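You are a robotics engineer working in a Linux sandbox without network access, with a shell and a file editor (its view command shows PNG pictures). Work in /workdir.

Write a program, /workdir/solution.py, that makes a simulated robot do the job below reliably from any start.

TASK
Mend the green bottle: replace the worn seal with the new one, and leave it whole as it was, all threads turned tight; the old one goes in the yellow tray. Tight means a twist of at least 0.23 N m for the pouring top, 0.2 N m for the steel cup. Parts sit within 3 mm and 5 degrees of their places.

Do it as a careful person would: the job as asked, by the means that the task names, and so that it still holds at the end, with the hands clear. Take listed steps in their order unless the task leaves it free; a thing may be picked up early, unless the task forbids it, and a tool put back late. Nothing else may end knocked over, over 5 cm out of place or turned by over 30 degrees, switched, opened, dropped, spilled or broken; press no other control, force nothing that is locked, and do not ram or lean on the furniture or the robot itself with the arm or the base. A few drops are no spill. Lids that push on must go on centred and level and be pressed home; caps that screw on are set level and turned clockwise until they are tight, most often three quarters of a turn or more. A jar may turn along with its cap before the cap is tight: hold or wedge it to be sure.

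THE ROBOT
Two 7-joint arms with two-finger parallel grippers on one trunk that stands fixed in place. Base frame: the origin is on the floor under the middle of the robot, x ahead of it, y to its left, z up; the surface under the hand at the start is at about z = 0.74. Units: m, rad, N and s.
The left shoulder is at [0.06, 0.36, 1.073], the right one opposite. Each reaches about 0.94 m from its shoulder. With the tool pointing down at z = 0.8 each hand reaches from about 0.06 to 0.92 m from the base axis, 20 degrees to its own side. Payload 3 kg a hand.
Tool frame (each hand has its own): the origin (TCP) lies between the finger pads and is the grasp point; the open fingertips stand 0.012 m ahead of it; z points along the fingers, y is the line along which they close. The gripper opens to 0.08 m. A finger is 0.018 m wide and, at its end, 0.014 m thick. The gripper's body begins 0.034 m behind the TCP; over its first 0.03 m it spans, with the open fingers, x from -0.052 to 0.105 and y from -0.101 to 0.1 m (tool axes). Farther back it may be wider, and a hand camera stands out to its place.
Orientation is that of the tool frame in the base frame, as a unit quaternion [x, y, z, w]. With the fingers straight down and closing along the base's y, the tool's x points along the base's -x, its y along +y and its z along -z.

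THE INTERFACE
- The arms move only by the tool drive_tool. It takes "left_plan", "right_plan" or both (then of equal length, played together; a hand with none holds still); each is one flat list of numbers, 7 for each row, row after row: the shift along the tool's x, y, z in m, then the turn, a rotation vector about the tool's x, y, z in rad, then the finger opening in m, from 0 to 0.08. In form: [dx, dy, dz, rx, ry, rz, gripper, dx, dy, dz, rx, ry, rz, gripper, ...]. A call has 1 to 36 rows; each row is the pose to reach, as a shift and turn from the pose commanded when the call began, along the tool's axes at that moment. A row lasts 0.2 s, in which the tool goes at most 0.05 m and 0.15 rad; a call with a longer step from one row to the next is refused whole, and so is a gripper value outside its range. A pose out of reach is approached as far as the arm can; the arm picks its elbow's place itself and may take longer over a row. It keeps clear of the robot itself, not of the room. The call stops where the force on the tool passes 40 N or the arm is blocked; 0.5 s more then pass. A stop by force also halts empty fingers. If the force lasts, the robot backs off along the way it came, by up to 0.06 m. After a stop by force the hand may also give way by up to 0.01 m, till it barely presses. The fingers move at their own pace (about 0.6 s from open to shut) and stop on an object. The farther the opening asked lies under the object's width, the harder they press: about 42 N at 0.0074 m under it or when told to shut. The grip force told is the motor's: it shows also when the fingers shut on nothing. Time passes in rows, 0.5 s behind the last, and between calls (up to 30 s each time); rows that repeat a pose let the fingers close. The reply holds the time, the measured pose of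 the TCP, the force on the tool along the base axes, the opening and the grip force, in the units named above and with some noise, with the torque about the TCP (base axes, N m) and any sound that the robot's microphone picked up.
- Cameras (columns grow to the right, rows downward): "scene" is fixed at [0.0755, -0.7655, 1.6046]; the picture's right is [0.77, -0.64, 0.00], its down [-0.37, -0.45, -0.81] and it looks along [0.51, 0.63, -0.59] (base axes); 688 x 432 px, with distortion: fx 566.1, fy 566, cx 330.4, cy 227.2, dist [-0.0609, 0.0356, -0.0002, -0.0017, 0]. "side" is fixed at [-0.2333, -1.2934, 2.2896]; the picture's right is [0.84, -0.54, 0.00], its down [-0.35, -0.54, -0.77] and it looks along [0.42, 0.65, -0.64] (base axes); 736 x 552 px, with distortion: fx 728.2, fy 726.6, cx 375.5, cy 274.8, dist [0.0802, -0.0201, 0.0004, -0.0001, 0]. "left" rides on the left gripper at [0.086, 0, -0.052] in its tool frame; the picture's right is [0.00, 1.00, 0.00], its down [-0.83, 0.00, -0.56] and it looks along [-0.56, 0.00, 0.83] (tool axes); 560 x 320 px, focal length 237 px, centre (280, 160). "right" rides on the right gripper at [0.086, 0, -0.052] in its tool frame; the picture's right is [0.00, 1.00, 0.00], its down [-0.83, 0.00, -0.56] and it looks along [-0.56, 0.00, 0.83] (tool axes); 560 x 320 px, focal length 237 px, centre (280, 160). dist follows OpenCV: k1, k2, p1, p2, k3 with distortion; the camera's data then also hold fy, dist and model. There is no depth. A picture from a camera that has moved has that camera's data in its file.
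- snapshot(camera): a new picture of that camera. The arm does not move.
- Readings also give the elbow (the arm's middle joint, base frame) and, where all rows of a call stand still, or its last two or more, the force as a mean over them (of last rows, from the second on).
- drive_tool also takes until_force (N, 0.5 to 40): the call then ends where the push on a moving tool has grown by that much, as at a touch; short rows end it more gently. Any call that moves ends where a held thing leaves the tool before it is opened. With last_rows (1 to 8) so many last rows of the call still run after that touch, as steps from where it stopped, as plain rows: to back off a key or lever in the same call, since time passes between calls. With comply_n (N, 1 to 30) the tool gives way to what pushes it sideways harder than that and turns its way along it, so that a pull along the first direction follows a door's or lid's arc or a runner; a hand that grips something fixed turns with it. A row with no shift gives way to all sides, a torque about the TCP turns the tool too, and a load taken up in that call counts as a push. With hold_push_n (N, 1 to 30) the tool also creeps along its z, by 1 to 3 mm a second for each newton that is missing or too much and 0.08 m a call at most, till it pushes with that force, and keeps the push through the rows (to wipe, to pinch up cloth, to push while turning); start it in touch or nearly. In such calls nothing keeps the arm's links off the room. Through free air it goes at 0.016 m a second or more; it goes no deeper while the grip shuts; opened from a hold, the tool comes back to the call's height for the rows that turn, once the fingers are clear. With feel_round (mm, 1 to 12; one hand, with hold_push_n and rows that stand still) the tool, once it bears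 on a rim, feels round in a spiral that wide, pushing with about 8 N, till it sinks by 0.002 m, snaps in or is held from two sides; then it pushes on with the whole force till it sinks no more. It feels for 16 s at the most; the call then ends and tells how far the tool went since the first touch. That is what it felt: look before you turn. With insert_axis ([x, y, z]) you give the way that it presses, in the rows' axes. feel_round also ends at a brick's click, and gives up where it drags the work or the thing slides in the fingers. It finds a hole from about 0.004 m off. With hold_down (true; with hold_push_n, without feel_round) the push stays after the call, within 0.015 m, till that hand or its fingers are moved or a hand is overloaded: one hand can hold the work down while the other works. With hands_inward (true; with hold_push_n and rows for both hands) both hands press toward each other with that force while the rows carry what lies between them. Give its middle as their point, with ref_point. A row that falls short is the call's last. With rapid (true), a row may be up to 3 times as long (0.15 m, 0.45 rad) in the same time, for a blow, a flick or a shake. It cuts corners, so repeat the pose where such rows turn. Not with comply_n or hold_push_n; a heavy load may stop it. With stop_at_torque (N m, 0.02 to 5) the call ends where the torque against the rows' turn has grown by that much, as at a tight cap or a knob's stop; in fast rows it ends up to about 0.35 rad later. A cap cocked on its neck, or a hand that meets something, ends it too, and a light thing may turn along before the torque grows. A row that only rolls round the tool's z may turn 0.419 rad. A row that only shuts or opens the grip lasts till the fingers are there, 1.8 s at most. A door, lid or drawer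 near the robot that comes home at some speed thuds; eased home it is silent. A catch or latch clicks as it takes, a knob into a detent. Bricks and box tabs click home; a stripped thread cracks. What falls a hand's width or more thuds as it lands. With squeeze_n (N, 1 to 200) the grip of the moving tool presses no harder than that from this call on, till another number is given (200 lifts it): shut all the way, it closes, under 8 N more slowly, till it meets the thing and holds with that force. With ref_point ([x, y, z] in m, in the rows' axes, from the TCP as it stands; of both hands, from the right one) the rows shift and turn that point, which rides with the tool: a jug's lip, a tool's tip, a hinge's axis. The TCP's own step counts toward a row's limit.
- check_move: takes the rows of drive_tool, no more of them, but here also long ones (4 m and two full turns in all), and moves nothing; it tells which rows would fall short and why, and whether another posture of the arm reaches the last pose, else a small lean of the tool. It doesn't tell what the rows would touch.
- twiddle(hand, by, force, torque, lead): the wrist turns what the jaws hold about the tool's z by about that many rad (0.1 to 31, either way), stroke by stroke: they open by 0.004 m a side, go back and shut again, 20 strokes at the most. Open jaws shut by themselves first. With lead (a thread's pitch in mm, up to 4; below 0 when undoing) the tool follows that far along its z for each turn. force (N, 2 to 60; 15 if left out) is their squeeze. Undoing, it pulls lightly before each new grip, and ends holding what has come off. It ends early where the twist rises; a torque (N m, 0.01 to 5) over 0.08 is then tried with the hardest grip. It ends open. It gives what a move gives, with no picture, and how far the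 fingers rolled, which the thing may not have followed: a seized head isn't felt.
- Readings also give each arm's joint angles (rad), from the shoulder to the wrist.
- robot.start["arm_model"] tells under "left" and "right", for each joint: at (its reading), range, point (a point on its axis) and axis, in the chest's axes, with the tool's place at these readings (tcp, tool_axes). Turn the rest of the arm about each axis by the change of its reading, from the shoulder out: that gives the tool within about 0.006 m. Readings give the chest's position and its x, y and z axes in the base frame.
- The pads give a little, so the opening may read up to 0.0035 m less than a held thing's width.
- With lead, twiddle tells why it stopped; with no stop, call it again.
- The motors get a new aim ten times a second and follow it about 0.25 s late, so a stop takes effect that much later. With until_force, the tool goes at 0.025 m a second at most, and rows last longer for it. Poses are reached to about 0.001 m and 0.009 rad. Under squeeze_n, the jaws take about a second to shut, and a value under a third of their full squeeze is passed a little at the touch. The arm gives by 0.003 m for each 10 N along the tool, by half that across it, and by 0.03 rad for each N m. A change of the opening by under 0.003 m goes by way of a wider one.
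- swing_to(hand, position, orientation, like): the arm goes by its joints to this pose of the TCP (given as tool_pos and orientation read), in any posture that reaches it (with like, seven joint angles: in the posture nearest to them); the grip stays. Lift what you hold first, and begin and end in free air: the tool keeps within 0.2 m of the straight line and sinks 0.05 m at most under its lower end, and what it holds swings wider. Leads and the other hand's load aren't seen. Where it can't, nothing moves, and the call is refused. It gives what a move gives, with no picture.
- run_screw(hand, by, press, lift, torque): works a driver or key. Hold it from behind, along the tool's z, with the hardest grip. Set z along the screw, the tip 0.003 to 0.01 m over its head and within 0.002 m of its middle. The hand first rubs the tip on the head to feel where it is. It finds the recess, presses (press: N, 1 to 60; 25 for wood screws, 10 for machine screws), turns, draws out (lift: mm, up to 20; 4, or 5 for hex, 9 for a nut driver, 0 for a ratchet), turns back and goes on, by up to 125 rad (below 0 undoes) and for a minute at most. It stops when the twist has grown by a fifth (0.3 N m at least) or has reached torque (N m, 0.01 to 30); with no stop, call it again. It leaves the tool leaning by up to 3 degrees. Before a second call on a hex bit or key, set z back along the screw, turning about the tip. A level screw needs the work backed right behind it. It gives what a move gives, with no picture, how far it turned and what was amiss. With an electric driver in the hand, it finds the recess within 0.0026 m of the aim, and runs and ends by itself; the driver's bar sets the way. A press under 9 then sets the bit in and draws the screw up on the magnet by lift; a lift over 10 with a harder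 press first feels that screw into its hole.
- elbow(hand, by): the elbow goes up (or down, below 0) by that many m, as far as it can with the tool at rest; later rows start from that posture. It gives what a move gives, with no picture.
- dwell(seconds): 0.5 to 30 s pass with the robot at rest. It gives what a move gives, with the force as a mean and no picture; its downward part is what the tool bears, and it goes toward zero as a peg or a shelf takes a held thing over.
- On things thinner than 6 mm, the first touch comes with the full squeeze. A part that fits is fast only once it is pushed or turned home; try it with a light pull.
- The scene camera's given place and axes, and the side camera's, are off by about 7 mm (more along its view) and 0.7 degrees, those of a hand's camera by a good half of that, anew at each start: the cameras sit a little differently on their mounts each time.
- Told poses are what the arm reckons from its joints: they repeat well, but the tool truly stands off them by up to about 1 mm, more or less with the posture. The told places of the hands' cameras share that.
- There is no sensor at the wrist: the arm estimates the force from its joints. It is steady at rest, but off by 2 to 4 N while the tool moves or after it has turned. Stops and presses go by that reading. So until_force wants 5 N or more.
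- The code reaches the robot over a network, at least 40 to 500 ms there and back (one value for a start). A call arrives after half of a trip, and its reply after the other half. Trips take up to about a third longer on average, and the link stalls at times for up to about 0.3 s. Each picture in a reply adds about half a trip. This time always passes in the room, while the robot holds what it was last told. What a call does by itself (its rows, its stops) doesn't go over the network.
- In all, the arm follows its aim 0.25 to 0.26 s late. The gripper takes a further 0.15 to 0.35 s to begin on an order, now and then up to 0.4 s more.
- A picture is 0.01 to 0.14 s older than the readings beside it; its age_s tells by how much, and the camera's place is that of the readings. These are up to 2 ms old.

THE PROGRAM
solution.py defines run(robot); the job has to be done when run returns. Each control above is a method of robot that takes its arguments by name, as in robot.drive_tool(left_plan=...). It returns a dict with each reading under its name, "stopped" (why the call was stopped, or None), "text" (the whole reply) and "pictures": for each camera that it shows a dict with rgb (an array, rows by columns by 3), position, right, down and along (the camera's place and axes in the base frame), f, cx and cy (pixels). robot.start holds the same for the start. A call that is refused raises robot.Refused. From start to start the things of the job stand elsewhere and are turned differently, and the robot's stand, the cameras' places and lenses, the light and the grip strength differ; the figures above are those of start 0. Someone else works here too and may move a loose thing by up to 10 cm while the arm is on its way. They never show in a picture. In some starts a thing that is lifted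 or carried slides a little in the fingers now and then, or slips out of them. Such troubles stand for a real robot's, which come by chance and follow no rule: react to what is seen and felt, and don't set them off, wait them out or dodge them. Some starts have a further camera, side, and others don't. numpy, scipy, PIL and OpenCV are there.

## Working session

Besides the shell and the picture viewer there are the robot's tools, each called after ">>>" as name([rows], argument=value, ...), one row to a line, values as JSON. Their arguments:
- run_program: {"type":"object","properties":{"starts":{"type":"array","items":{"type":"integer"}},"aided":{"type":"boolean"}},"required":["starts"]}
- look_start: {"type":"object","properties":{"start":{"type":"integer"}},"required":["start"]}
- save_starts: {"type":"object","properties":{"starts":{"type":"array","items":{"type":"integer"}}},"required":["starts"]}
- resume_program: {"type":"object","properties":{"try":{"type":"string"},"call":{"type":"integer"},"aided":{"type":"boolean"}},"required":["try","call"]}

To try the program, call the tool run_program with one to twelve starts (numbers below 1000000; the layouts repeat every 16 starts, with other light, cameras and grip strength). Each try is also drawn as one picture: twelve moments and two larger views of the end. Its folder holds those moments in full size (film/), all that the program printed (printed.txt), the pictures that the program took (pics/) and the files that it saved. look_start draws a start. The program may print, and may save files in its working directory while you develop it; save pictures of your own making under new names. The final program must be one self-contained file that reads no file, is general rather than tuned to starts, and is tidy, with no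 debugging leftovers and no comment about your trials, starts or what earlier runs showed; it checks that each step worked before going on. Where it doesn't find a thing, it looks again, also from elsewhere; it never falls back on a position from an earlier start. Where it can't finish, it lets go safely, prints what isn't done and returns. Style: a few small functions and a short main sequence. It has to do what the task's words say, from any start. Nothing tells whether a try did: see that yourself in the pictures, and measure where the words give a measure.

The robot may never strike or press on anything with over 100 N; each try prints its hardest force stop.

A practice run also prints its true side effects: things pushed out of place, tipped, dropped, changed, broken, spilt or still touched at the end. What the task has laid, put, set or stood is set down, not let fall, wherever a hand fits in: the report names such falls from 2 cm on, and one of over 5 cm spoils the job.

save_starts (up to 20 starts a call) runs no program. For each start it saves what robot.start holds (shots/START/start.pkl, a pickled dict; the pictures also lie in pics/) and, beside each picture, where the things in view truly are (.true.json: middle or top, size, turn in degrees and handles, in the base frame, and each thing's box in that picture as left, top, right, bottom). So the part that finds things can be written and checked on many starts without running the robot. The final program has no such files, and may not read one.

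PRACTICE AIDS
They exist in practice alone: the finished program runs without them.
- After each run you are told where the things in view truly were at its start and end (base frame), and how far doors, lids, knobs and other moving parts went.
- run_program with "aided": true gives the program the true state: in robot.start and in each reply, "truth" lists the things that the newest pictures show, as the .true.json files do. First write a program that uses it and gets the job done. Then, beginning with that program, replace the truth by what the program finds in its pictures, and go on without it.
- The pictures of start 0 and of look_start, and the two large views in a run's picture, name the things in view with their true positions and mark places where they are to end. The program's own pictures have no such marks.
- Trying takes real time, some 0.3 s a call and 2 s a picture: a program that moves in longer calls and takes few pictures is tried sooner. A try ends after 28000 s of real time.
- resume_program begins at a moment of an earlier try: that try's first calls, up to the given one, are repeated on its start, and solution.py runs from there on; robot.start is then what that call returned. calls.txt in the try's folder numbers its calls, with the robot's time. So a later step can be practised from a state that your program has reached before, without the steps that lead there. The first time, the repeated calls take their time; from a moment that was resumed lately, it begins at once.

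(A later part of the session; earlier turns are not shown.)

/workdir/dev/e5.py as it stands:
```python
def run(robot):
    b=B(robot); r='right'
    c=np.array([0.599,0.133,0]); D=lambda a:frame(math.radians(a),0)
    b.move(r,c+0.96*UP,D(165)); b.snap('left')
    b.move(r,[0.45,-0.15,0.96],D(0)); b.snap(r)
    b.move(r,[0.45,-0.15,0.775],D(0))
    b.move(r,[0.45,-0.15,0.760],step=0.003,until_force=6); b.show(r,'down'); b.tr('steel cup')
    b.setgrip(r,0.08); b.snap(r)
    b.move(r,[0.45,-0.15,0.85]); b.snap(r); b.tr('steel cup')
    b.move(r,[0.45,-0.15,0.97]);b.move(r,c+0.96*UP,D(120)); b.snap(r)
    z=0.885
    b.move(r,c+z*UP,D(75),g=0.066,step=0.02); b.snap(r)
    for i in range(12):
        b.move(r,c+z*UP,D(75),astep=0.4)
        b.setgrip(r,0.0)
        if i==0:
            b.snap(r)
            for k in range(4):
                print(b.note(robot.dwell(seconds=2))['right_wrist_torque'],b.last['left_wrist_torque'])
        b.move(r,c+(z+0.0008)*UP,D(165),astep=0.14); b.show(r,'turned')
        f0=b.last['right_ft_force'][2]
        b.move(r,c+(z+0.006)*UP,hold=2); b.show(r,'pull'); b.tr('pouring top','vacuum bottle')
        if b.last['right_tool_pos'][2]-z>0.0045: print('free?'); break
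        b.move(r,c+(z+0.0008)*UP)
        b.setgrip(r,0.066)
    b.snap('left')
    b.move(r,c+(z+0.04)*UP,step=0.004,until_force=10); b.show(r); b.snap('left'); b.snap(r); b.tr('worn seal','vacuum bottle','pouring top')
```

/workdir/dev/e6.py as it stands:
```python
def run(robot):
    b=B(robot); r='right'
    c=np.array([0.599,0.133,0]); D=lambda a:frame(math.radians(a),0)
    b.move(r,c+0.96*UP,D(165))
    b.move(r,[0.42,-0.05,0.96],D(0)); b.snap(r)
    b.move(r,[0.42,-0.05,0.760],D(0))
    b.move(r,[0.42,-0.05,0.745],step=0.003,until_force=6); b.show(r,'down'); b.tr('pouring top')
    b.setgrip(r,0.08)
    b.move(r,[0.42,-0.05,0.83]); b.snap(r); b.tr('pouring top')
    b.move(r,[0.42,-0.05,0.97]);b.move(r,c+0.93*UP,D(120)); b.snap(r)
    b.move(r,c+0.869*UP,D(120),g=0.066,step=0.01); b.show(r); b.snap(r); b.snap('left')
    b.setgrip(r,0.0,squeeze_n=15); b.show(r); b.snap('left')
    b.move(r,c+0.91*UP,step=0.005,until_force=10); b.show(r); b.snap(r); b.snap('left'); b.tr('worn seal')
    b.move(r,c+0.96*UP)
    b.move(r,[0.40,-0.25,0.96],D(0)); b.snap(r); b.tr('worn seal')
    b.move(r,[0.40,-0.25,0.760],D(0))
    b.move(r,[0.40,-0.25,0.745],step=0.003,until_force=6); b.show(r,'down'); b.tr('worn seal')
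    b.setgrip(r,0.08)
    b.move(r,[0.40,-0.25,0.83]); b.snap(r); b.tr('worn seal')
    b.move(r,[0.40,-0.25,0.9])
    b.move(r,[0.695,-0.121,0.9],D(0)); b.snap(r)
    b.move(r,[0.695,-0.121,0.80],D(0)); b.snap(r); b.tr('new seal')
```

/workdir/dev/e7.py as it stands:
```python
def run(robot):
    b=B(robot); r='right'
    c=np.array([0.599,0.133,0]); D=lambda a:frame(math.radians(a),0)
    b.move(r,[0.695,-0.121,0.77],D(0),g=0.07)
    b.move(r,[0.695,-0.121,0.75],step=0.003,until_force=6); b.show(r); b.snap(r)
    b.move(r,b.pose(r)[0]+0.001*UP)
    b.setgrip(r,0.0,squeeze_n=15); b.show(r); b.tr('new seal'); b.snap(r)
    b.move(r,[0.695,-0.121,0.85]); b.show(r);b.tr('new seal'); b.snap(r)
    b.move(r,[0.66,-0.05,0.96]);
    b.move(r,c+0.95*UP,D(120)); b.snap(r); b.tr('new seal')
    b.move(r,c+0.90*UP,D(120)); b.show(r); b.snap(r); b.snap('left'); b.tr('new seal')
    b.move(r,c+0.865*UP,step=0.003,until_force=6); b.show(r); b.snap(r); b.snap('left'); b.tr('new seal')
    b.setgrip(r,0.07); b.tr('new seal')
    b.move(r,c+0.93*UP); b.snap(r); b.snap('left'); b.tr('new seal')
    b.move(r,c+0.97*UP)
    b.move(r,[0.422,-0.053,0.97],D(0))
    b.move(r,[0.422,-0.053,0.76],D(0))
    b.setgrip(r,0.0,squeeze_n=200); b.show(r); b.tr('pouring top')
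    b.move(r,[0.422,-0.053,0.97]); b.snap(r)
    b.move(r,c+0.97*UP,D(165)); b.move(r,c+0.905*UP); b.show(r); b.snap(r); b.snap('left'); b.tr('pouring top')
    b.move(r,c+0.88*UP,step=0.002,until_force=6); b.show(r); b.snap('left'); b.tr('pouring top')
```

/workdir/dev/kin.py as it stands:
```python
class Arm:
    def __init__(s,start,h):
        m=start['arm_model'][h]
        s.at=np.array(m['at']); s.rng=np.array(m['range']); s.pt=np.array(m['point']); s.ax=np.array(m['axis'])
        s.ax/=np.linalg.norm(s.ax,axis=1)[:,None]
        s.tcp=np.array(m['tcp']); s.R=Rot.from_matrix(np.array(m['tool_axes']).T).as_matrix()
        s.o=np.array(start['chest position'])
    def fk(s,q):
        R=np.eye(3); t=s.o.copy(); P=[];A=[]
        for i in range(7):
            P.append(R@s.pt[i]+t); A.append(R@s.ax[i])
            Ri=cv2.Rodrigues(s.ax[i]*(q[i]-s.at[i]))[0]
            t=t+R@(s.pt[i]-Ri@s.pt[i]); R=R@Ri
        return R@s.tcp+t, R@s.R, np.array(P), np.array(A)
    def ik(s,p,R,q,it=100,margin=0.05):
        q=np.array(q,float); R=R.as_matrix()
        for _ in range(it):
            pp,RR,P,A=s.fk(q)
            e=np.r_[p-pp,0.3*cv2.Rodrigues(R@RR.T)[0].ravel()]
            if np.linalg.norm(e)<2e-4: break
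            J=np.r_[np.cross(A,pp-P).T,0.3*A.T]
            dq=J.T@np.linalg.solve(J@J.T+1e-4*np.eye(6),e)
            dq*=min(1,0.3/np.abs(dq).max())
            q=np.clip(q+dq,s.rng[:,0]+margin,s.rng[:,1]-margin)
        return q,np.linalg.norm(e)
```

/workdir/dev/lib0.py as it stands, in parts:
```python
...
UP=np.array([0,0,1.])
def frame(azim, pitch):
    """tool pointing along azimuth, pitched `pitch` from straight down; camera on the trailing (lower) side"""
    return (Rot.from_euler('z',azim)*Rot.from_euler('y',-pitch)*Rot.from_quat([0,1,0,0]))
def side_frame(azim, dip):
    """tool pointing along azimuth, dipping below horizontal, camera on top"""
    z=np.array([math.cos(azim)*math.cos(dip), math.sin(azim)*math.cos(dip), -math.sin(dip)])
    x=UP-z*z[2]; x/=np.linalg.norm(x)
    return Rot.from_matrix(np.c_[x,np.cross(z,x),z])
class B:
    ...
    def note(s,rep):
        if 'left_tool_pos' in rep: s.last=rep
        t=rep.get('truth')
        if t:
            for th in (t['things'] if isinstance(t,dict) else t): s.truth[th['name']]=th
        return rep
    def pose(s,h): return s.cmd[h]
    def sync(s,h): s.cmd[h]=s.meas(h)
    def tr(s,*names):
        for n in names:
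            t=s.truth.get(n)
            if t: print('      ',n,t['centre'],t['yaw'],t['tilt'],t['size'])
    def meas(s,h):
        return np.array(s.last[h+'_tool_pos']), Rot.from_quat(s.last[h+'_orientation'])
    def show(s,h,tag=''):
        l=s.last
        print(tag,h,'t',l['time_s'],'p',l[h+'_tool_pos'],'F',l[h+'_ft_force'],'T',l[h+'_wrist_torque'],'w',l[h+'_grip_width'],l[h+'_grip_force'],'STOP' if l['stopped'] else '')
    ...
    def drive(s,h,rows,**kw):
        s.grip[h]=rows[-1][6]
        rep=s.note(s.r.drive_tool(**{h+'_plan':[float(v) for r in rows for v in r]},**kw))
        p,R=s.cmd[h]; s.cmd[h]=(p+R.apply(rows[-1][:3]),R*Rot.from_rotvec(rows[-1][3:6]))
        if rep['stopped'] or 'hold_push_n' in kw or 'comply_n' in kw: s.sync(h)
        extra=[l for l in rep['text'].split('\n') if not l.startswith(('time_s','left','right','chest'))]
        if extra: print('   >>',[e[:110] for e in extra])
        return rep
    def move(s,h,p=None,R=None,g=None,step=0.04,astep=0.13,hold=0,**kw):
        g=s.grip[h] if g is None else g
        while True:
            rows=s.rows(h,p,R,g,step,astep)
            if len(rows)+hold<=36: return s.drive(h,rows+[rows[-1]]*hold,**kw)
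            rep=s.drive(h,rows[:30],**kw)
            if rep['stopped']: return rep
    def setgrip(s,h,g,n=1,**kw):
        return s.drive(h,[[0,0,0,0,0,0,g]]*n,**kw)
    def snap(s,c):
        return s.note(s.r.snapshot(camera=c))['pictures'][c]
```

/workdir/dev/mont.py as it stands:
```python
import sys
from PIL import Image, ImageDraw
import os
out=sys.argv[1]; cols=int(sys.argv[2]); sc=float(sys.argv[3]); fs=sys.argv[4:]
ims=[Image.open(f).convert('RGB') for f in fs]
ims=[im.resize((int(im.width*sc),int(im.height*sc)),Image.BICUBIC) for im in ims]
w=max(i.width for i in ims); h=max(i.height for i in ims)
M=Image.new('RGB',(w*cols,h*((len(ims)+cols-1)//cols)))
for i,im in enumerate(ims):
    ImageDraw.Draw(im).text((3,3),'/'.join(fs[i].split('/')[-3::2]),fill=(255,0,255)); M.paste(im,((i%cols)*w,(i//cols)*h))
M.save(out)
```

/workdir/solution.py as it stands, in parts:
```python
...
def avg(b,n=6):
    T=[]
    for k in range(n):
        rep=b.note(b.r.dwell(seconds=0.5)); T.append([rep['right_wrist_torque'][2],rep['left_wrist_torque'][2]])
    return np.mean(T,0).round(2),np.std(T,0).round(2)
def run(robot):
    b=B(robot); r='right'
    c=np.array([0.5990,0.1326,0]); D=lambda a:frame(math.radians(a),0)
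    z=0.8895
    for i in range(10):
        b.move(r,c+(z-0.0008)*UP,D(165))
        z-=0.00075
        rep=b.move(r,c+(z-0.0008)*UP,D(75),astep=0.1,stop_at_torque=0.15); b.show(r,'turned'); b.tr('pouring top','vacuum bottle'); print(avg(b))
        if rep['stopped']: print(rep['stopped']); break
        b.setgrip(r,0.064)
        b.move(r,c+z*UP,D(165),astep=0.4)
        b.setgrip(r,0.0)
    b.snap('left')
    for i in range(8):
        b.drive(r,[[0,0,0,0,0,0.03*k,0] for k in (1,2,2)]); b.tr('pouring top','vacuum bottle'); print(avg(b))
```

View /workdir/runs/009_start0/film.png

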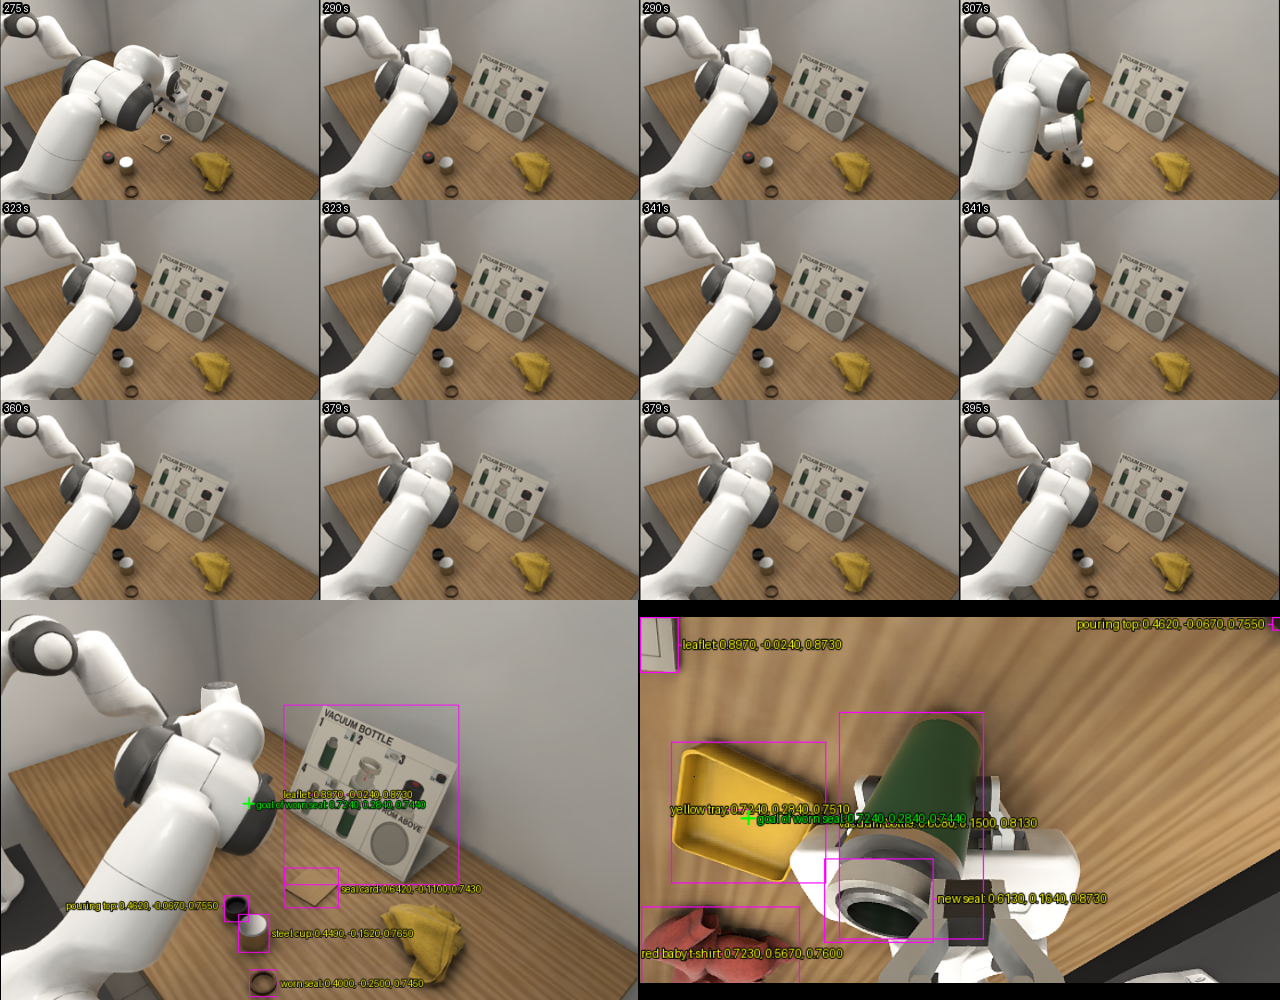

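```bash
cd /workdir/dev; cat > aid.py <<'E'
D=lambda a,p=0:frame(math.radians(a),math.radians(p))
XY=lambda p:np.array([p[0],p[1],0.])
def T(b,n): return np.array(b.truth[n]['centre'])
def press(b,h,f=5,n=6,**kw):
    return b.drive(h,[[0,0,0,0,0,0,b.grip[h]]]*n,hold_push_n=f,**kw)
def put(b,h,xy,drop,R,name):
    b.move(h,XY(xy)+(0.74+drop+0.012)*UP,R); b.tr(name)
    press(b,h); b.show(h,'put'); b.tr(name)
    b.setgrip(h,0.08); b.move(h,b.pose(h)[0]+0.07*UP); b.snap(h); b.tr(name)
def pick(b,h,name,up,R,sq):
    p=T(b,name); b.move(h,XY(p)+0.83*UP,R,g=0.08); b.snap(h); p=T(b,name)
    b.move(h,XY(p)+0.81*UP,R); b.snap(h); p=T(b,name)
    b.move(h,p+up*UP,R,step=0.015); b.setgrip(h,0.0,squeeze_n=sq); b.show(h,'pick '+name); b.tr(name); b.snap(h)
def hold(b):
    robot=b.r; A=Arm(robot.start,'right')
    c=XY(T(b,'vacuum bottle'))
    az=math.radians(65); R=side_frame(az,math.radians(5)); u=np.array([math.cos(az),math.sin(az),0])
    p=c-0.12*u+0.95*UP
    q,e=A.ik(p,R,[0.0,0.5,0.25,2.3,2.2,1.2,0.1]); print(q,e)
    b.note(robot.swing_to(hand='right',position=list(p),orientation=list(R.as_quat()),like=list(q))); b.sync('right')
    b.move('right',c-0.08*u+0.80*UP,R); b.snap('right'); c=XY(T(b,'vacuum bottle'))
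    b.move('right',c-0.05*u+0.80*UP,R)
    b.move('right',c-0.002*u+0.80*UP,R,step=0.01)
    b.setgrip('right',0.0,squeeze_n=200); b.show('right','hold'); print(b.last['right_joint angles']); b.tr('vacuum bottle')
def unscrew(b,name,z,w):
    h='left'; c=XY(T(b,'vacuum bottle'))
    b.move(h,c+0.96*UP,D(-115),g=0.08); b.snap(h); c=XY(T(b,'vacuum bottle'))
    b.move(h,c+z*UP,D(-160),g=w+0.014,step=0.015)
    for i in range(12):
        b.move(h,c+z*UP,D(-160),astep=0.4)
        b.setgrip(h,0.0,squeeze_n=200)
        z+=0.00075
        b.move(h,c+z*UP,D(-70),astep=0.4)
        if i>=7:
            b.move(h,c+(z+0.006)*UP,hold=2); b.show(h,'pull'); b.tr(name)
            if b.last[h+'_tool_pos'][2]-z>0.0042: break
            b.move(h,c+z*UP)
        b.setgrip(h,w+0.012)
    b.move(h,c+(z+0.05)*UP,D(-70),step=0.01); b.tr(name); b.snap(h)
def away(b,h,xy):
    p=b.pose(h)[0]; b.move(h,XY(xy)+p[2]*UP,D(-90))
def opening(b):
    b.move('left',[0.45,0.3,1.05],D(0))
    pick(b,'right','new seal',0.009,D(0),15)
    b.move('right',b.pose('right')[0]+0.05*UP); b.move('right',[0.45,-0.12,0.8])
    put(b,'right',[0.40,0.12],0.014,D(0),'new seal')
    b.move('right',[0.45,-0.25,1.0],D(0))
    hold(b)
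    unscrew(b,'steel cup',0.889,0.06); away(b,'left',[0.40,0.36]); put(b,'left',[0.40,0.36],0.034,D(-90),'steel cup')
    b.move('left',[0.42,0.33,0.96])
    unscrew(b,'pouring top',0.884,0.052); away(b,'left',[0.40,0.24]); put(b,'left',[0.40,0.24],0.019,D(-90),'pouring top')
    b.move('left',[0.42,0.24,0.96]); h='left'; c=XY(T(b,'vacuum bottle'))
    b.move(h,c+0.93*UP,D(-115),g=0.066); b.snap(h); b.snap('right')
    b.move(h,c+0.869*UP,step=0.015); b.setgrip(h,0.0,squeeze_n=15); b.move(h,c+0.94*UP,step=0.01); b.snap(h); b.snap('right')
    t=b.truth['scrap tray']['top']; b.move(h,XY(t)+0.94*UP); b.snap(h); t=b.truth['scrap tray']['top']
    b.move(h,XY(t)+0.768*UP); press(b,h); b.show(h); b.setgrip(h,0.062); b.move(h,XY(t)+0.83*UP); b.snap(h); b.tr('worn seal'); b.move(h,XY(t)+0.96*UP)
    b.move(h,[0.42,0.2,0.96],D(-90))
    pick(b,h,'new seal',0.009,D(-90),15)
    b.move(h,XY(b.pose(h)[0])+0.94*UP); b.move(h,c+0.94*UP,D(-115)); b.move(h,c+0.90*UP); b.snap(h); b.tr('new seal','vacuum bottle')
    off=XY(T(b,'vacuum bottle')-T(b,'new seal'))
    b.move(h,c+off+0.893*UP)
    b.move(h,c+off+0.868*UP,step=0.003,until_force=6); b.show(h); b.tr('new seal')
    b.setgrip(h,0.066); b.move(h,c+0.94*UP); b.snap(h); b.snap('right'); b.tr('new seal')
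def seat(b,name,up,z):
    h='left'; c=XY(T(b,'vacuum bottle'))
    b.move(h,[0.42,0.28,0.96],D(-90))
    pick(b,h,name,up,D(-90),200)
    b.move(h,XY(b.pose(h)[0])+0.96*UP); b.move(h,c+0.96*UP,D(-70)); b.move(h,c+z*UP); b.snap(h); b.tr(name,'vacuum bottle')
    off=XY(T(b,'vacuum bottle')-T(b,name)); b.move(h,c+off+z*UP)
    press(b,h,5,15); b.show(h,'seat'); b.tr(name)
def avg(b,n=3):
    T=[]
    for k in range(n):
        rep=b.note(b.r.dwell(seconds=0.5)); T.append([rep['left_wrist_torque'][2],rep['right_wrist_torque'][2]])
    return np.array(T).T.tolist()
E
cat > e9.py <<'E'
def run(robot):
    b=B(robot); h='left'
    opening(b)
    seat(b,'pouring top',0.004,0.905)
    c=XY(b.pose(h)[0]); z=b.pose(h)[0][2]
    for i in range(10):
        z-=0.00075
        print('before',avg(b))
        rep=b.move(h,c+z*UP,D(-160),astep=0.1,stop_at_torque=0.2); b.show(h,'turned'); b.tr('pouring top','vacuum bottle'); print('after',avg(b))
        if rep['stopped'] and i>5: break
        b.setgrip(h,0.064)
        b.move(h,c+z*UP,D(-70),astep=0.4)
        b.setgrip(h,0.0)
    b.snap('right')
    for i in range(16):
        b.drive(h,[[0,0,0,0,0,0.03*k,0] for k in (1,2,2)]); b.tr('pouring top','vacuum bottle'); print(avg(b),b.last['left_orientation'])
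        if i%4==3:
            b.setgrip(h,0.064); b.drive(h,[[0,0,0,0,0,-0.24,0.064]]); print('open',avg(b)); b.setgrip(h,0.0); print('shut',avg(b)); b.tr('pouring top')
E
sed -i "s/print('      ',n,t\['centre'\],t\['yaw'\],t\['tilt'\],t\['size'\])/print('      ',n,t['centre'],t['yaw'],t['tilt'])/" lib0.py
cat lib0.py kin.py aid.py e9.py > ../solution.py
```

```text
(no output)
```

>>> run_program(starts=[5], aided=true)

```text
start 5: the program ran to its end; ended at 573 s after 377 calls; force stops 0; side effects: tea flask is still touched; flask top is still touched; picture: runs/010_start5/film.png
truly, at the start (base frame, m): vacuum bottle middle [0.648, -0.043, 0.808], turned -64.0 degrees; new seal middle [0.715, -0.311, 0.745], turned 12.0 degrees; steel cup middle [0.648, -0.043, 0.881], turned -64.0 degrees; scrap tray top [0.671, 0.165, 0.744], turned -67.0 degrees; yellow tray middle [0.671, 0.165, 0.751], turned -67.0 degrees; seal card middle [0.637, -0.166, 0.743], turned -97.0 degrees
truly, at the end (base frame, m): vacuum bottle middle [0.651, -0.043, 0.813], turned -58.0 degrees; new seal middle [0.591, 0.027, 0.745], turned -13.0 degrees; pouring top middle [0.619, -0.087, 0.853], turned 117.0 degrees; steel cup middle [0.4, 0.36, 0.765], turned 6.0 degrees; worn seal middle [0.658, -0.03, 0.863], turned -55.0 degrees; scrap tray top [0.671, 0.165, 0.744], turned -67.0 degrees; seal card middle [0.637, -0.166, 0.743], turned -97.0 degrees; yellow tray middle [0.671, 0.165, 0.751], turned -67.0 degrees; leaflet middle [0.887, 0.012, 0.873], turned -88.0 degrees; yellow baby t-shirt middle [0.723, -0.48, 0.763], its own corners (two of the hem, then the upper outer ends) [[0.779, -0.528, 0.775], [0.627, -0.53, 0.742], [0.709, -0.384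, 0.741], [0.798, -0.511, 0.767]], the middle of its top edge [0.789, -0.525, 0.742], 25% lying open
-0.02, -0.04], [-0.04, -0.06, -0.06]] [0.599, 0.801, -0.001, -0.001]
       pouring top [0.619, -0.087, 0.853] 117.0 115
       vacuum bottle [0.651, -0.043, 0.813] -58.0 15
[[0.02, 0.02, 0.02], [-0.07, -0.06, -0.09]] [0.623, 0.783, -0.001, -0.001]
       pouring top [0.619, -0.087, 0.853] 117.0 115
       vacuum bottle [0.651, -0.043, 0.813] -58.0 15
[[0.04, 0.03, 0.04], [-0.1, -0.1, -0.08]] [0.645, 0.764, -0.001, -0.001]
       pouring top [0.619, -0.087, 0.853] 117.0 115
       vacuum bottle [0.651, -0.043, 0.813] -58.0 15
[[0.06, 0.05, 0.04], [-0.09, -0.07, -0.09]] [0.668, 0.744, -0.001, -0.001]
open [[0.02, 0.03, 0.01], [-0.09, -0.1, -0.11]]
shut [[0.03, 0.05, 0.05], [-0.13, -0.12, -0.13]]
       pouring top [0.619, -0.087, 0.853] 117.0 115
       pouring top [0.619, -0.087, 0.853] 117.0 115
       vacuum bottle [0.651, -0.043, 0.813] -58.0 15
[[0.02, 0.01, 0.03], [-0.12, -0.13, -0.1]] [0.6, 0.8, -0.001, -0.001]
       pouring top [0.619, -0.087, 0.853] 117.0 115
       vacuum bottle [0.651, -0.043, 0.813] -58.0 15
[[0.01, 0.01, -0.01], [-0.14, -0.13, -0.16]] [0.623, 0.783, -0.001, -0.002]
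       pouring top [0.619, -0.087, 0.853] 117.0 115
       vacuum bottle [0.651, -0.043, 0.813] -58.0 15
[[0.0, 0.02, 0.02], [-0.15, -0.15, -0.16]] [0.646, 0.763, -0.001, -0.001]
       pouring top [0.619, -0.087, 0.853] 117.0 115
       vacuum bottle [0.651, -0.043, 0.813] -58.0 15
[[0.03, 0.02, 0.0], [-0.17, -0.13, -0.16]] [0.669, 0.744, -0.001, -0.002]
open [[0.04, 0.02, 0.03], [-0.14, -0.12, -0.12]]
shut [[0.03, 0.04, 0.03], [-0.13, -0.11, -0.14]]
       pouring top [0.619, -0.087, 0.853] 117.0 115
       pouring top [0.619, -0.087, 0.853] 117.0 115
       vacuum bottle [0.651, -0.043, 0.813] -58.0 15
[[-0.05, -0.05, -0.04], [-0.11, -0.12, -0.16]] [0.598, 0.801, -0.002, -0.002]
       pouring top [0.619, -0.087, 0.853] 117.0 115
       vacuum bottle [0.651, -0.043, 0.813] -58.0 15
[[-0.04, -0.03, -0.04], [-0.14, -0.15, -0.13]] [0.622, 0.783, -0.002, -0.002]
       pouring top [0.619, -0.087, 0.853] 117.0 115
       vacuum bottle [0.651, -0.043, 0.813] -58.0 15
[[-0.01, 0.0, 0.0], [-0.21, -0.19, -0.2]] [0.647, 0.763, -0.001, -0.002]
       pouring top [0.619, -0.087, 0.853] 117.0 115
       vacuum bottle [0.651, -0.043, 0.813] -58.0 15
[[0.02, 0.02, 0.01], [-0.22, -0.19, -0.24]] [0.669, 0.744, -0.001, -0.002]
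open [[-0.02, -0.01, -0.01], [-0.26, -0.25, -0.23]]
shut [[-0.03, -0.03, -0.02], [-0.26, -0.27, -0.29]]
       pouring top [0.619, -0.087, 0.853] 117.0 115
```

```bash
cd /workdir; head -75 runs/010_start5/printed.txt | cut -c1-150; ls runs/010_start5/pics/*.png | wc -l
```

```text
pick new seal right t 10.2 p [0.7156, -0.3108, 0.7543] F [0.5, 0.1, -0.3] T [-0.06, -0.06, -0.11] w 0.0511 13.0 
       new seal [0.715, -0.311, 0.745] 12.0 0
       new seal [0.399, 0.12, 0.757] 12.0 0
put right t 18.5 p [0.3998, 0.1198, 0.7561] F [0.4, -1.0, -0.1] T [0.14, 0.04, 0.03] w 0.0511 13.3 
       new seal [0.399, 0.12, 0.747] 12.0 0
       new seal [0.399, 0.12, 0.745] 12.0 0
[-0.1003  0.3064  0.2068  2.359   1.9945  1.2033  0.4094] 2.8614176237018e-07
hold right t 34.9 p [0.6475, -0.0442, 0.8001] F [3.1, 2.8, 4.9] T [-0.63, 0.01, -0.18] w 0.0592 26.8 
[0.047, 0.843, 0.258, 1.939, 2.14, 1.114, 0.204]
       vacuum bottle [0.649, -0.043, 0.808] -64.0 0
pull left t 93.2 p [0.6484, -0.0429, 0.8981] F [1.9, 0.2, -10.2] T [0.06, 0.04, 0.11] w 0.0594 27.3 
       steel cup [0.648, -0.043, 0.889] -64.0 0
pull left t 102.8 p [0.6485, -0.043, 0.9027] F [1.2, 2.6, -0.1] T [-0.14, 0.21, -0.05] w 0.0594 27.1 
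       steel cup [0.649, -0.043, 0.894] 26.0 0
       steel cup [0.648, -0.043, 0.938] 26.0 0
       steel cup [0.4, 0.359, 0.778] 6.0 0
put left t 113.2 p [0.4, 0.3601, 0.7772] F [0.6, 0.5, -0.9] T [0.03, 0.2, 0.15] w 0.0594 26.5 
       steel cup [0.4, 0.36, 0.768] 6.0 0
       steel cup [0.4, 0.36, 0.765] 6.0 0
pull left t 176.8 p [0.6484, -0.0445, 0.891] F [1.9, 2.1, -8.5] T [0.21, 0.15, 0.03] w 0.0505 26.6 
       pouring top [0.649, -0.045, 0.889] -60.0 0
pull left t 186.1 p [0.6489, -0.0453, 0.8949] F [0.6, 1.6, -0.8] T [-0.02, 0.16, 0.06] w 0.0505 26.6 
       pouring top [0.649, -0.046, 0.892] 29.0 0
pull left t 194.9 p [0.6478, -0.045, 0.8961] F [1.2, 1.7, -1.6] T [-0.09, 0.28, -0.05] w 0.051 26.7 
       pouring top [0.647, -0.041, 0.892] 38.0 3
       pouring top [0.647, -0.041, 0.936] 38.0 3
       pouring top [0.4, 0.244, 0.767] 18.0 3
put left t 205.1 p [0.3999, 0.2392, 0.7655] F [0.7, 1.0, 0.5] T [-0.08, 0.24, 0.14] w 0.051 27.5 
       pouring top [0.4, 0.244, 0.762] 18.0 3
       pouring top [0.402, 0.248, 0.755] 18.0 0
   >> ['stopped in row 3 (left hand): the held thing left the tool; the commanded pose is now the measured one']
   >> ['stopped in row 4 (left hand): the held thing left the tool; the commanded pose is now the measured one']
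 left t 224.2 p [0.6715, 0.1625, 0.7586] F [1.2, 0.5, -0.5] T [0.08, 0.32, 0.12] w 0.0 21.0 
       worn seal [0.654, -0.03, 0.863] -55.0 14
pick new seal left t 238.9 p [0.3984, 0.1208, 0.7544] F [0.7, 2.1, 0.6] T [-0.17, 0.18, 0.15] w 0.0511 13.4 
       new seal [0.399, 0.12, 0.746] 12.0 0
       new seal [0.646, -0.046, 0.892] -13.0 0
       vacuum bottle [0.649, -0.043, 0.813] -57.0 14
   >> ['stopped in row 4 (left hand): the force on the tool changed by as much as was asked; the commanded pose now li']
 left t 247.5 p [0.649, -0.0436, 0.8918] F [0.7, 1.0, -0.9] T [-0.13, 0.07, -0.01] w 0.0511 13.4 STOP
       new seal [0.649, -0.044, 0.884] -14.0 13
       new seal [0.649, -0.045, 0.879] -14.0 30
pick pouring top left t 260.8 p [0.4024, 0.2495, 0.7592] F [1.0, -0.4, 1.6] T [0.03, 0.12, 0.02] w 0.0508 27.5 
       pouring top [0.403, 0.248, 0.755] 18.0 0
       pouring top [0.65, -0.044, 0.906] 38.0 0
       vacuum bottle [0.65, -0.044, 0.813] -57.0 14
seat left t 272.2 p [0.6491, -0.0428, 0.9097] F [0.1, -0.7, 4.1] T [-0.16, -0.16, 0.05] w 0.0508 27.0 
       pouring top [0.65, -0.044, 0.906] 38.0 0
before [[0.08, 0.08, 0.09], [-0.14, -0.14, -0.13]]
turned left t 281.2 p [0.6492, -0.0422, 0.907] F [-1.0, 1.8, -0.4] T [0.06, 0.43, 0.1] w 0.0508 26.5 
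       pouring top [0.648, -0.042, 0.903] -51.0 0
       vacuum bottle [0.65, -0.043, 0.813] -57.0 15
after [[0.06, 0.07, 0.05], [-0.14, -0.13, -0.11]]
before [[-0.07, -0.08, -0.08], [-0.16, -0.16, -0.17]]
   >> ['stopped in row 13 (left hand): the torque grew by the amount asked; the commanded pose is now the measured one']
turned left t 298.3 p [0.648, -0.043, 0.9088] F [0.0, 1.1, 0.6] T [-0.06, 0.19, 0.17] w 0.0522 24.8 STOP
       pouring top [0.65, -0.041, 0.901] -119.0 11
       vacuum bottle [0.65, -0.043, 0.813] -58.0 15
after [[0.19, 0.2, 0.2], [-0.3, -0.33, -0.35]]
before [[-0.02, -0.01, 0.0], [-0.22, -0.2, -0.21]]
   >> ['stopped in row 10 (left hand): the torque grew by the amount asked; the commanded pose is now the measured one']
turned left t 314.6 p [0.6487, -0.0442, 0.91] F [0.2, -0.3, -1.4] T [0.11, 0.06, 0.14] w 0.0511 27.5 STOP
       pouring top [0.648, -0.045, 0.902] -162.0 12
       vacuum bottle [0.651, -0.043, 0.813] -58.0 15
after [[0.16, 0.16, 0.16], [-0.23, -0.24, -0.22]]
before [[0.11, 0.11, 0.11], [-0.25, -0.25, -0.24]]
turned left t 330.7 p [0.6487, -0.0426, 0.9074] F [-0.9, 0.6, -0.6] T [-0.01, -0.07, 0.01] w 0.0 21.0 
       pouring top [0.619, -0.087, 0.853] 117.0 115
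       vacuum bottle [0.651, -0.043, 0.813] -58.0 15
after [[-0.01, 0.0, 0.0], [-0.27, -0.28, -0.28]]
before [[-0.01, -0.02, -0.02], [-0.22, -0.23, -0.22]]
turned left t 347.4 p [0.6487, -0.0435, 0.9065] F [1.9, 2.0, -1.5] T [-0.17, 0.35, 0.02] w 0.0 18.9 
       pouring top [0.619, -0.087, 0.853] 117.0 115
       vacuum bottle [0.651, -0.043, 0.813] -58.0 15
after [[0.02, 0.02, 0.01], [-0.26, -0.27, -0.26]]
32
```

```bash
cd /workdir; for d in runs/*; do echo $d $(stat -c %y $d/film.png | cut -c12-19) $(stat -c %y $d/solution.py| cut -c12-19) $(stat -c %y $d| cut -c12-19) $(tail -1 $d/calls.txt); done; ls runs/010_start5/pics/*.png | xargs -n1 basename | tr '\n' ' '; python3 dev/mont.py /tmp/m.png 3 0.8 $(ls runs/010_start5/pics/*.png | sed -n '12,20p'); awk '$2>160 && $2<200' runs/010_start5/calls.txt | tr '\n' ';'
```

```text
runs/002_start0 00:00:00 06:07:03 06:07:23 12 12.8 s snapshot
runs/003_start6 00:00:00 06:09:16 06:09:54 20 32.1 s snapshot
runs/004_start0 00:00:00 06:10:50 06:12:27 32 33.9 s snapshot
runs/005_start0 00:00:00 06:13:28 06:17:58 80 114.2 s snapshot
runs/006_start0 00:00:00 06:18:50 06:28:20 155 234.9 s snapshot
runs/007_start0 00:00:00 06:29:06 06:35:12 185 276.2 s snapshot
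runs/008_start0 00:00:00 06:36:22 06:39:32 217 318.7 s snapshot
runs/009_start0 00:00:00 06:40:13 06:43:04 281 394.4 s dwell
runs/010_start5 00:00:00 06:47:22 07:13:38 377 572.6 s dwell
000_left.png 000_right.png 000_scene.png 000_side.png 003_right.png 006_right.png 009_right.png 018_right.png 024_right.png 030_left.png 082_left.png 090_left.png 093_left.png 149_left.png 156_left.png 159_left.png 160_right.png 165_left.png 166_right.png 168_left.png 173_left.png 178_left.png 180_left.png 183_left.png 188_left.png 193_left.png 194_right.png 197_left.png 199_left.png 203_left.png 207_left.png 319_right.png 97 160.9 s drive_tool;98 162.5 s drive_tool;99 163.9 s drive_tool;100 165.5 s drive_tool;101 167.3 s drive_tool;102 168.9 s drive_tool;103 170.3 s drive_tool;104 171.9 s drive_tool;105 173.8 s drive_tool;106 175.4 s drive_tool;107 176.8 s drive_tool;108 177.7 s drive_tool;109 179.5 s drive_tool;110 181.2 s drive_tool;111 183.1 s drive_tool;112 184.7 s drive_tool;113 186.1 s drive_tool;114 187.0 s drive_tool;115 188.4 s drive_tool;116 190.1 s drive_tool;117 191.9 s drive_tool;118 193.5 s drive_tool;119 194.9 s drive_tool;120 196.7 s drive_tool;121 196.9 s snapshot;
```

View /tmp/m.png

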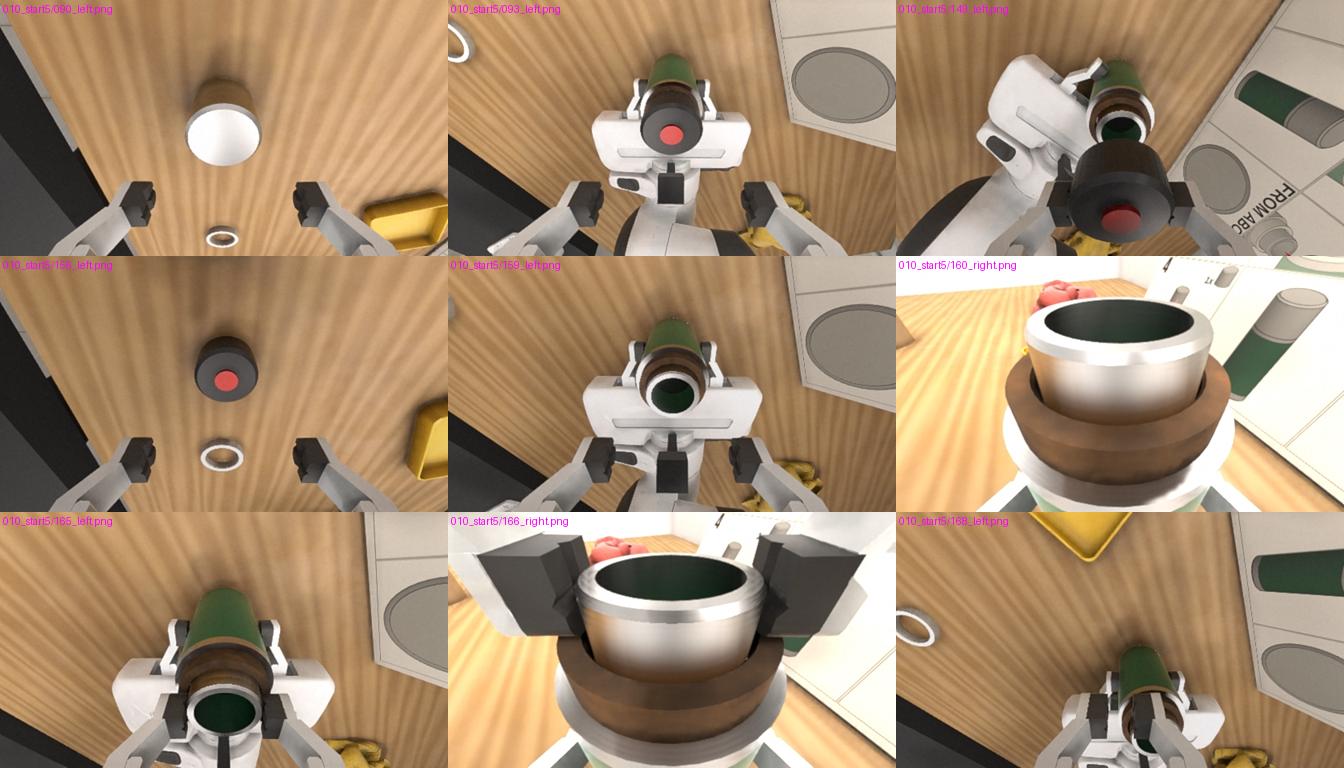

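```bash
cd /workdir/dev; cat > e10.py <<'E'
def curve(b,name,n,step,g=0.0):
    h='left'
    for i in range(n):
        rep=b.drive(h,[[0,0,0,0,0,step,g]]*3)
        t=b.truth[name]
        print(name,i,'Tz',rep['left_wrist_torque'][2],rep['right_wrist_torque'][2],'Fz',rep['left_ft_force'][2],'yaw',t['yaw'],b.truth['vacuum bottle']['yaw'],'z',t['centre'][2],'err',(b.meas(h)[1].inv()*b.cmd[h][1]).as_rotvec()[2].round(3))
        if rep['left_wrist_torque'][2]>0.9: break
def run(robot):
    b=B(robot); h='left'
    b.move('left',[0.45,0.3,1.05],D(0))
    hold(b)
    c=XY(T(b,'vacuum bottle'))
    b.move(h,c+0.96*UP,D(-115),g=0.08); b.snap(h); c=XY(T(b,'vacuum bottle'))
    b.move(h,c+0.889*UP,D(-115),g=0.074,step=0.025); b.show(h); b.setgrip(h,0.0); b.show(h); b.tr('steel cup')
    curve(b,'steel cup',3,-0.04)
    b.move(h,c+0.889*UP,D(-85)); b.show(h); b.tr('steel cup')
    rep=b.move(h,c+0.889*UP,D(-160),astep=0.05,stop_at_torque=0.25); b.show(h); b.tr('steel cup'); print(b.last['left_orientation'])
    curve(b,'steel cup',10,0.04)
    b.setgrip(h,0.072); b.show(h,'open'); b.tr('steel cup')
    b.move(h,c+0.889*UP,D(-115)); t0=b.last['time_s']
    rep=b.note(robot.twiddle(hand=h,by=-15,force=40,lead=-3)); b.sync(h); print(rep['text']); print(t0); b.tr('steel cup','vacuum bottle'); b.snap(h)
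    print((b.meas(h)[1]*D(0).inv()).as_euler('zyx',degrees=True))
    if b.last['left_grip_width']>0.062: return
    b.grip[h]=0.0
    b.move(h,c+0.95*UP,step=0.02); away(b,'left',[0.42,0.3]); b.move(h,[0.42,0.3,0.79]); 
    b.move(h,[0.42,0.3,0.76],step=0.005,until_force=6); b.show(h); b.tr('steel cup'); press(b,h,4,5); b.show(h); b.tr('steel cup'); b.setgrip(h,0.08)
    b.move(h,[0.42,0.3,0.96]); b.move(h,c+0.94*UP,D(-115));  b.move(h,c+0.885*UP,D(-115),g=0.066,step=0.025); b.show(h); b.setgrip(h,0.0,squeeze_n=200); b.show(h); b.tr('pouring top')
    curve(b,'pouring top',3,-0.04)
    b.move(h,c+0.885*UP,D(-85)); b.show(h); b.tr('pouring top')
    rep=b.move(h,c+0.885*UP,D(-160),astep=0.05,stop_at_torque=0.25); b.show(h); b.tr('pouring top'); print(b.last['left_orientation'])
    curve(b,'pouring top',10,0.04)
    b.setgrip(h,0.072); b.show(h,'open'); b.tr('pouring top')
E
cat lib0.py kin.py aid.py e10.py > ../solution.py
```

```text
(no output)
```

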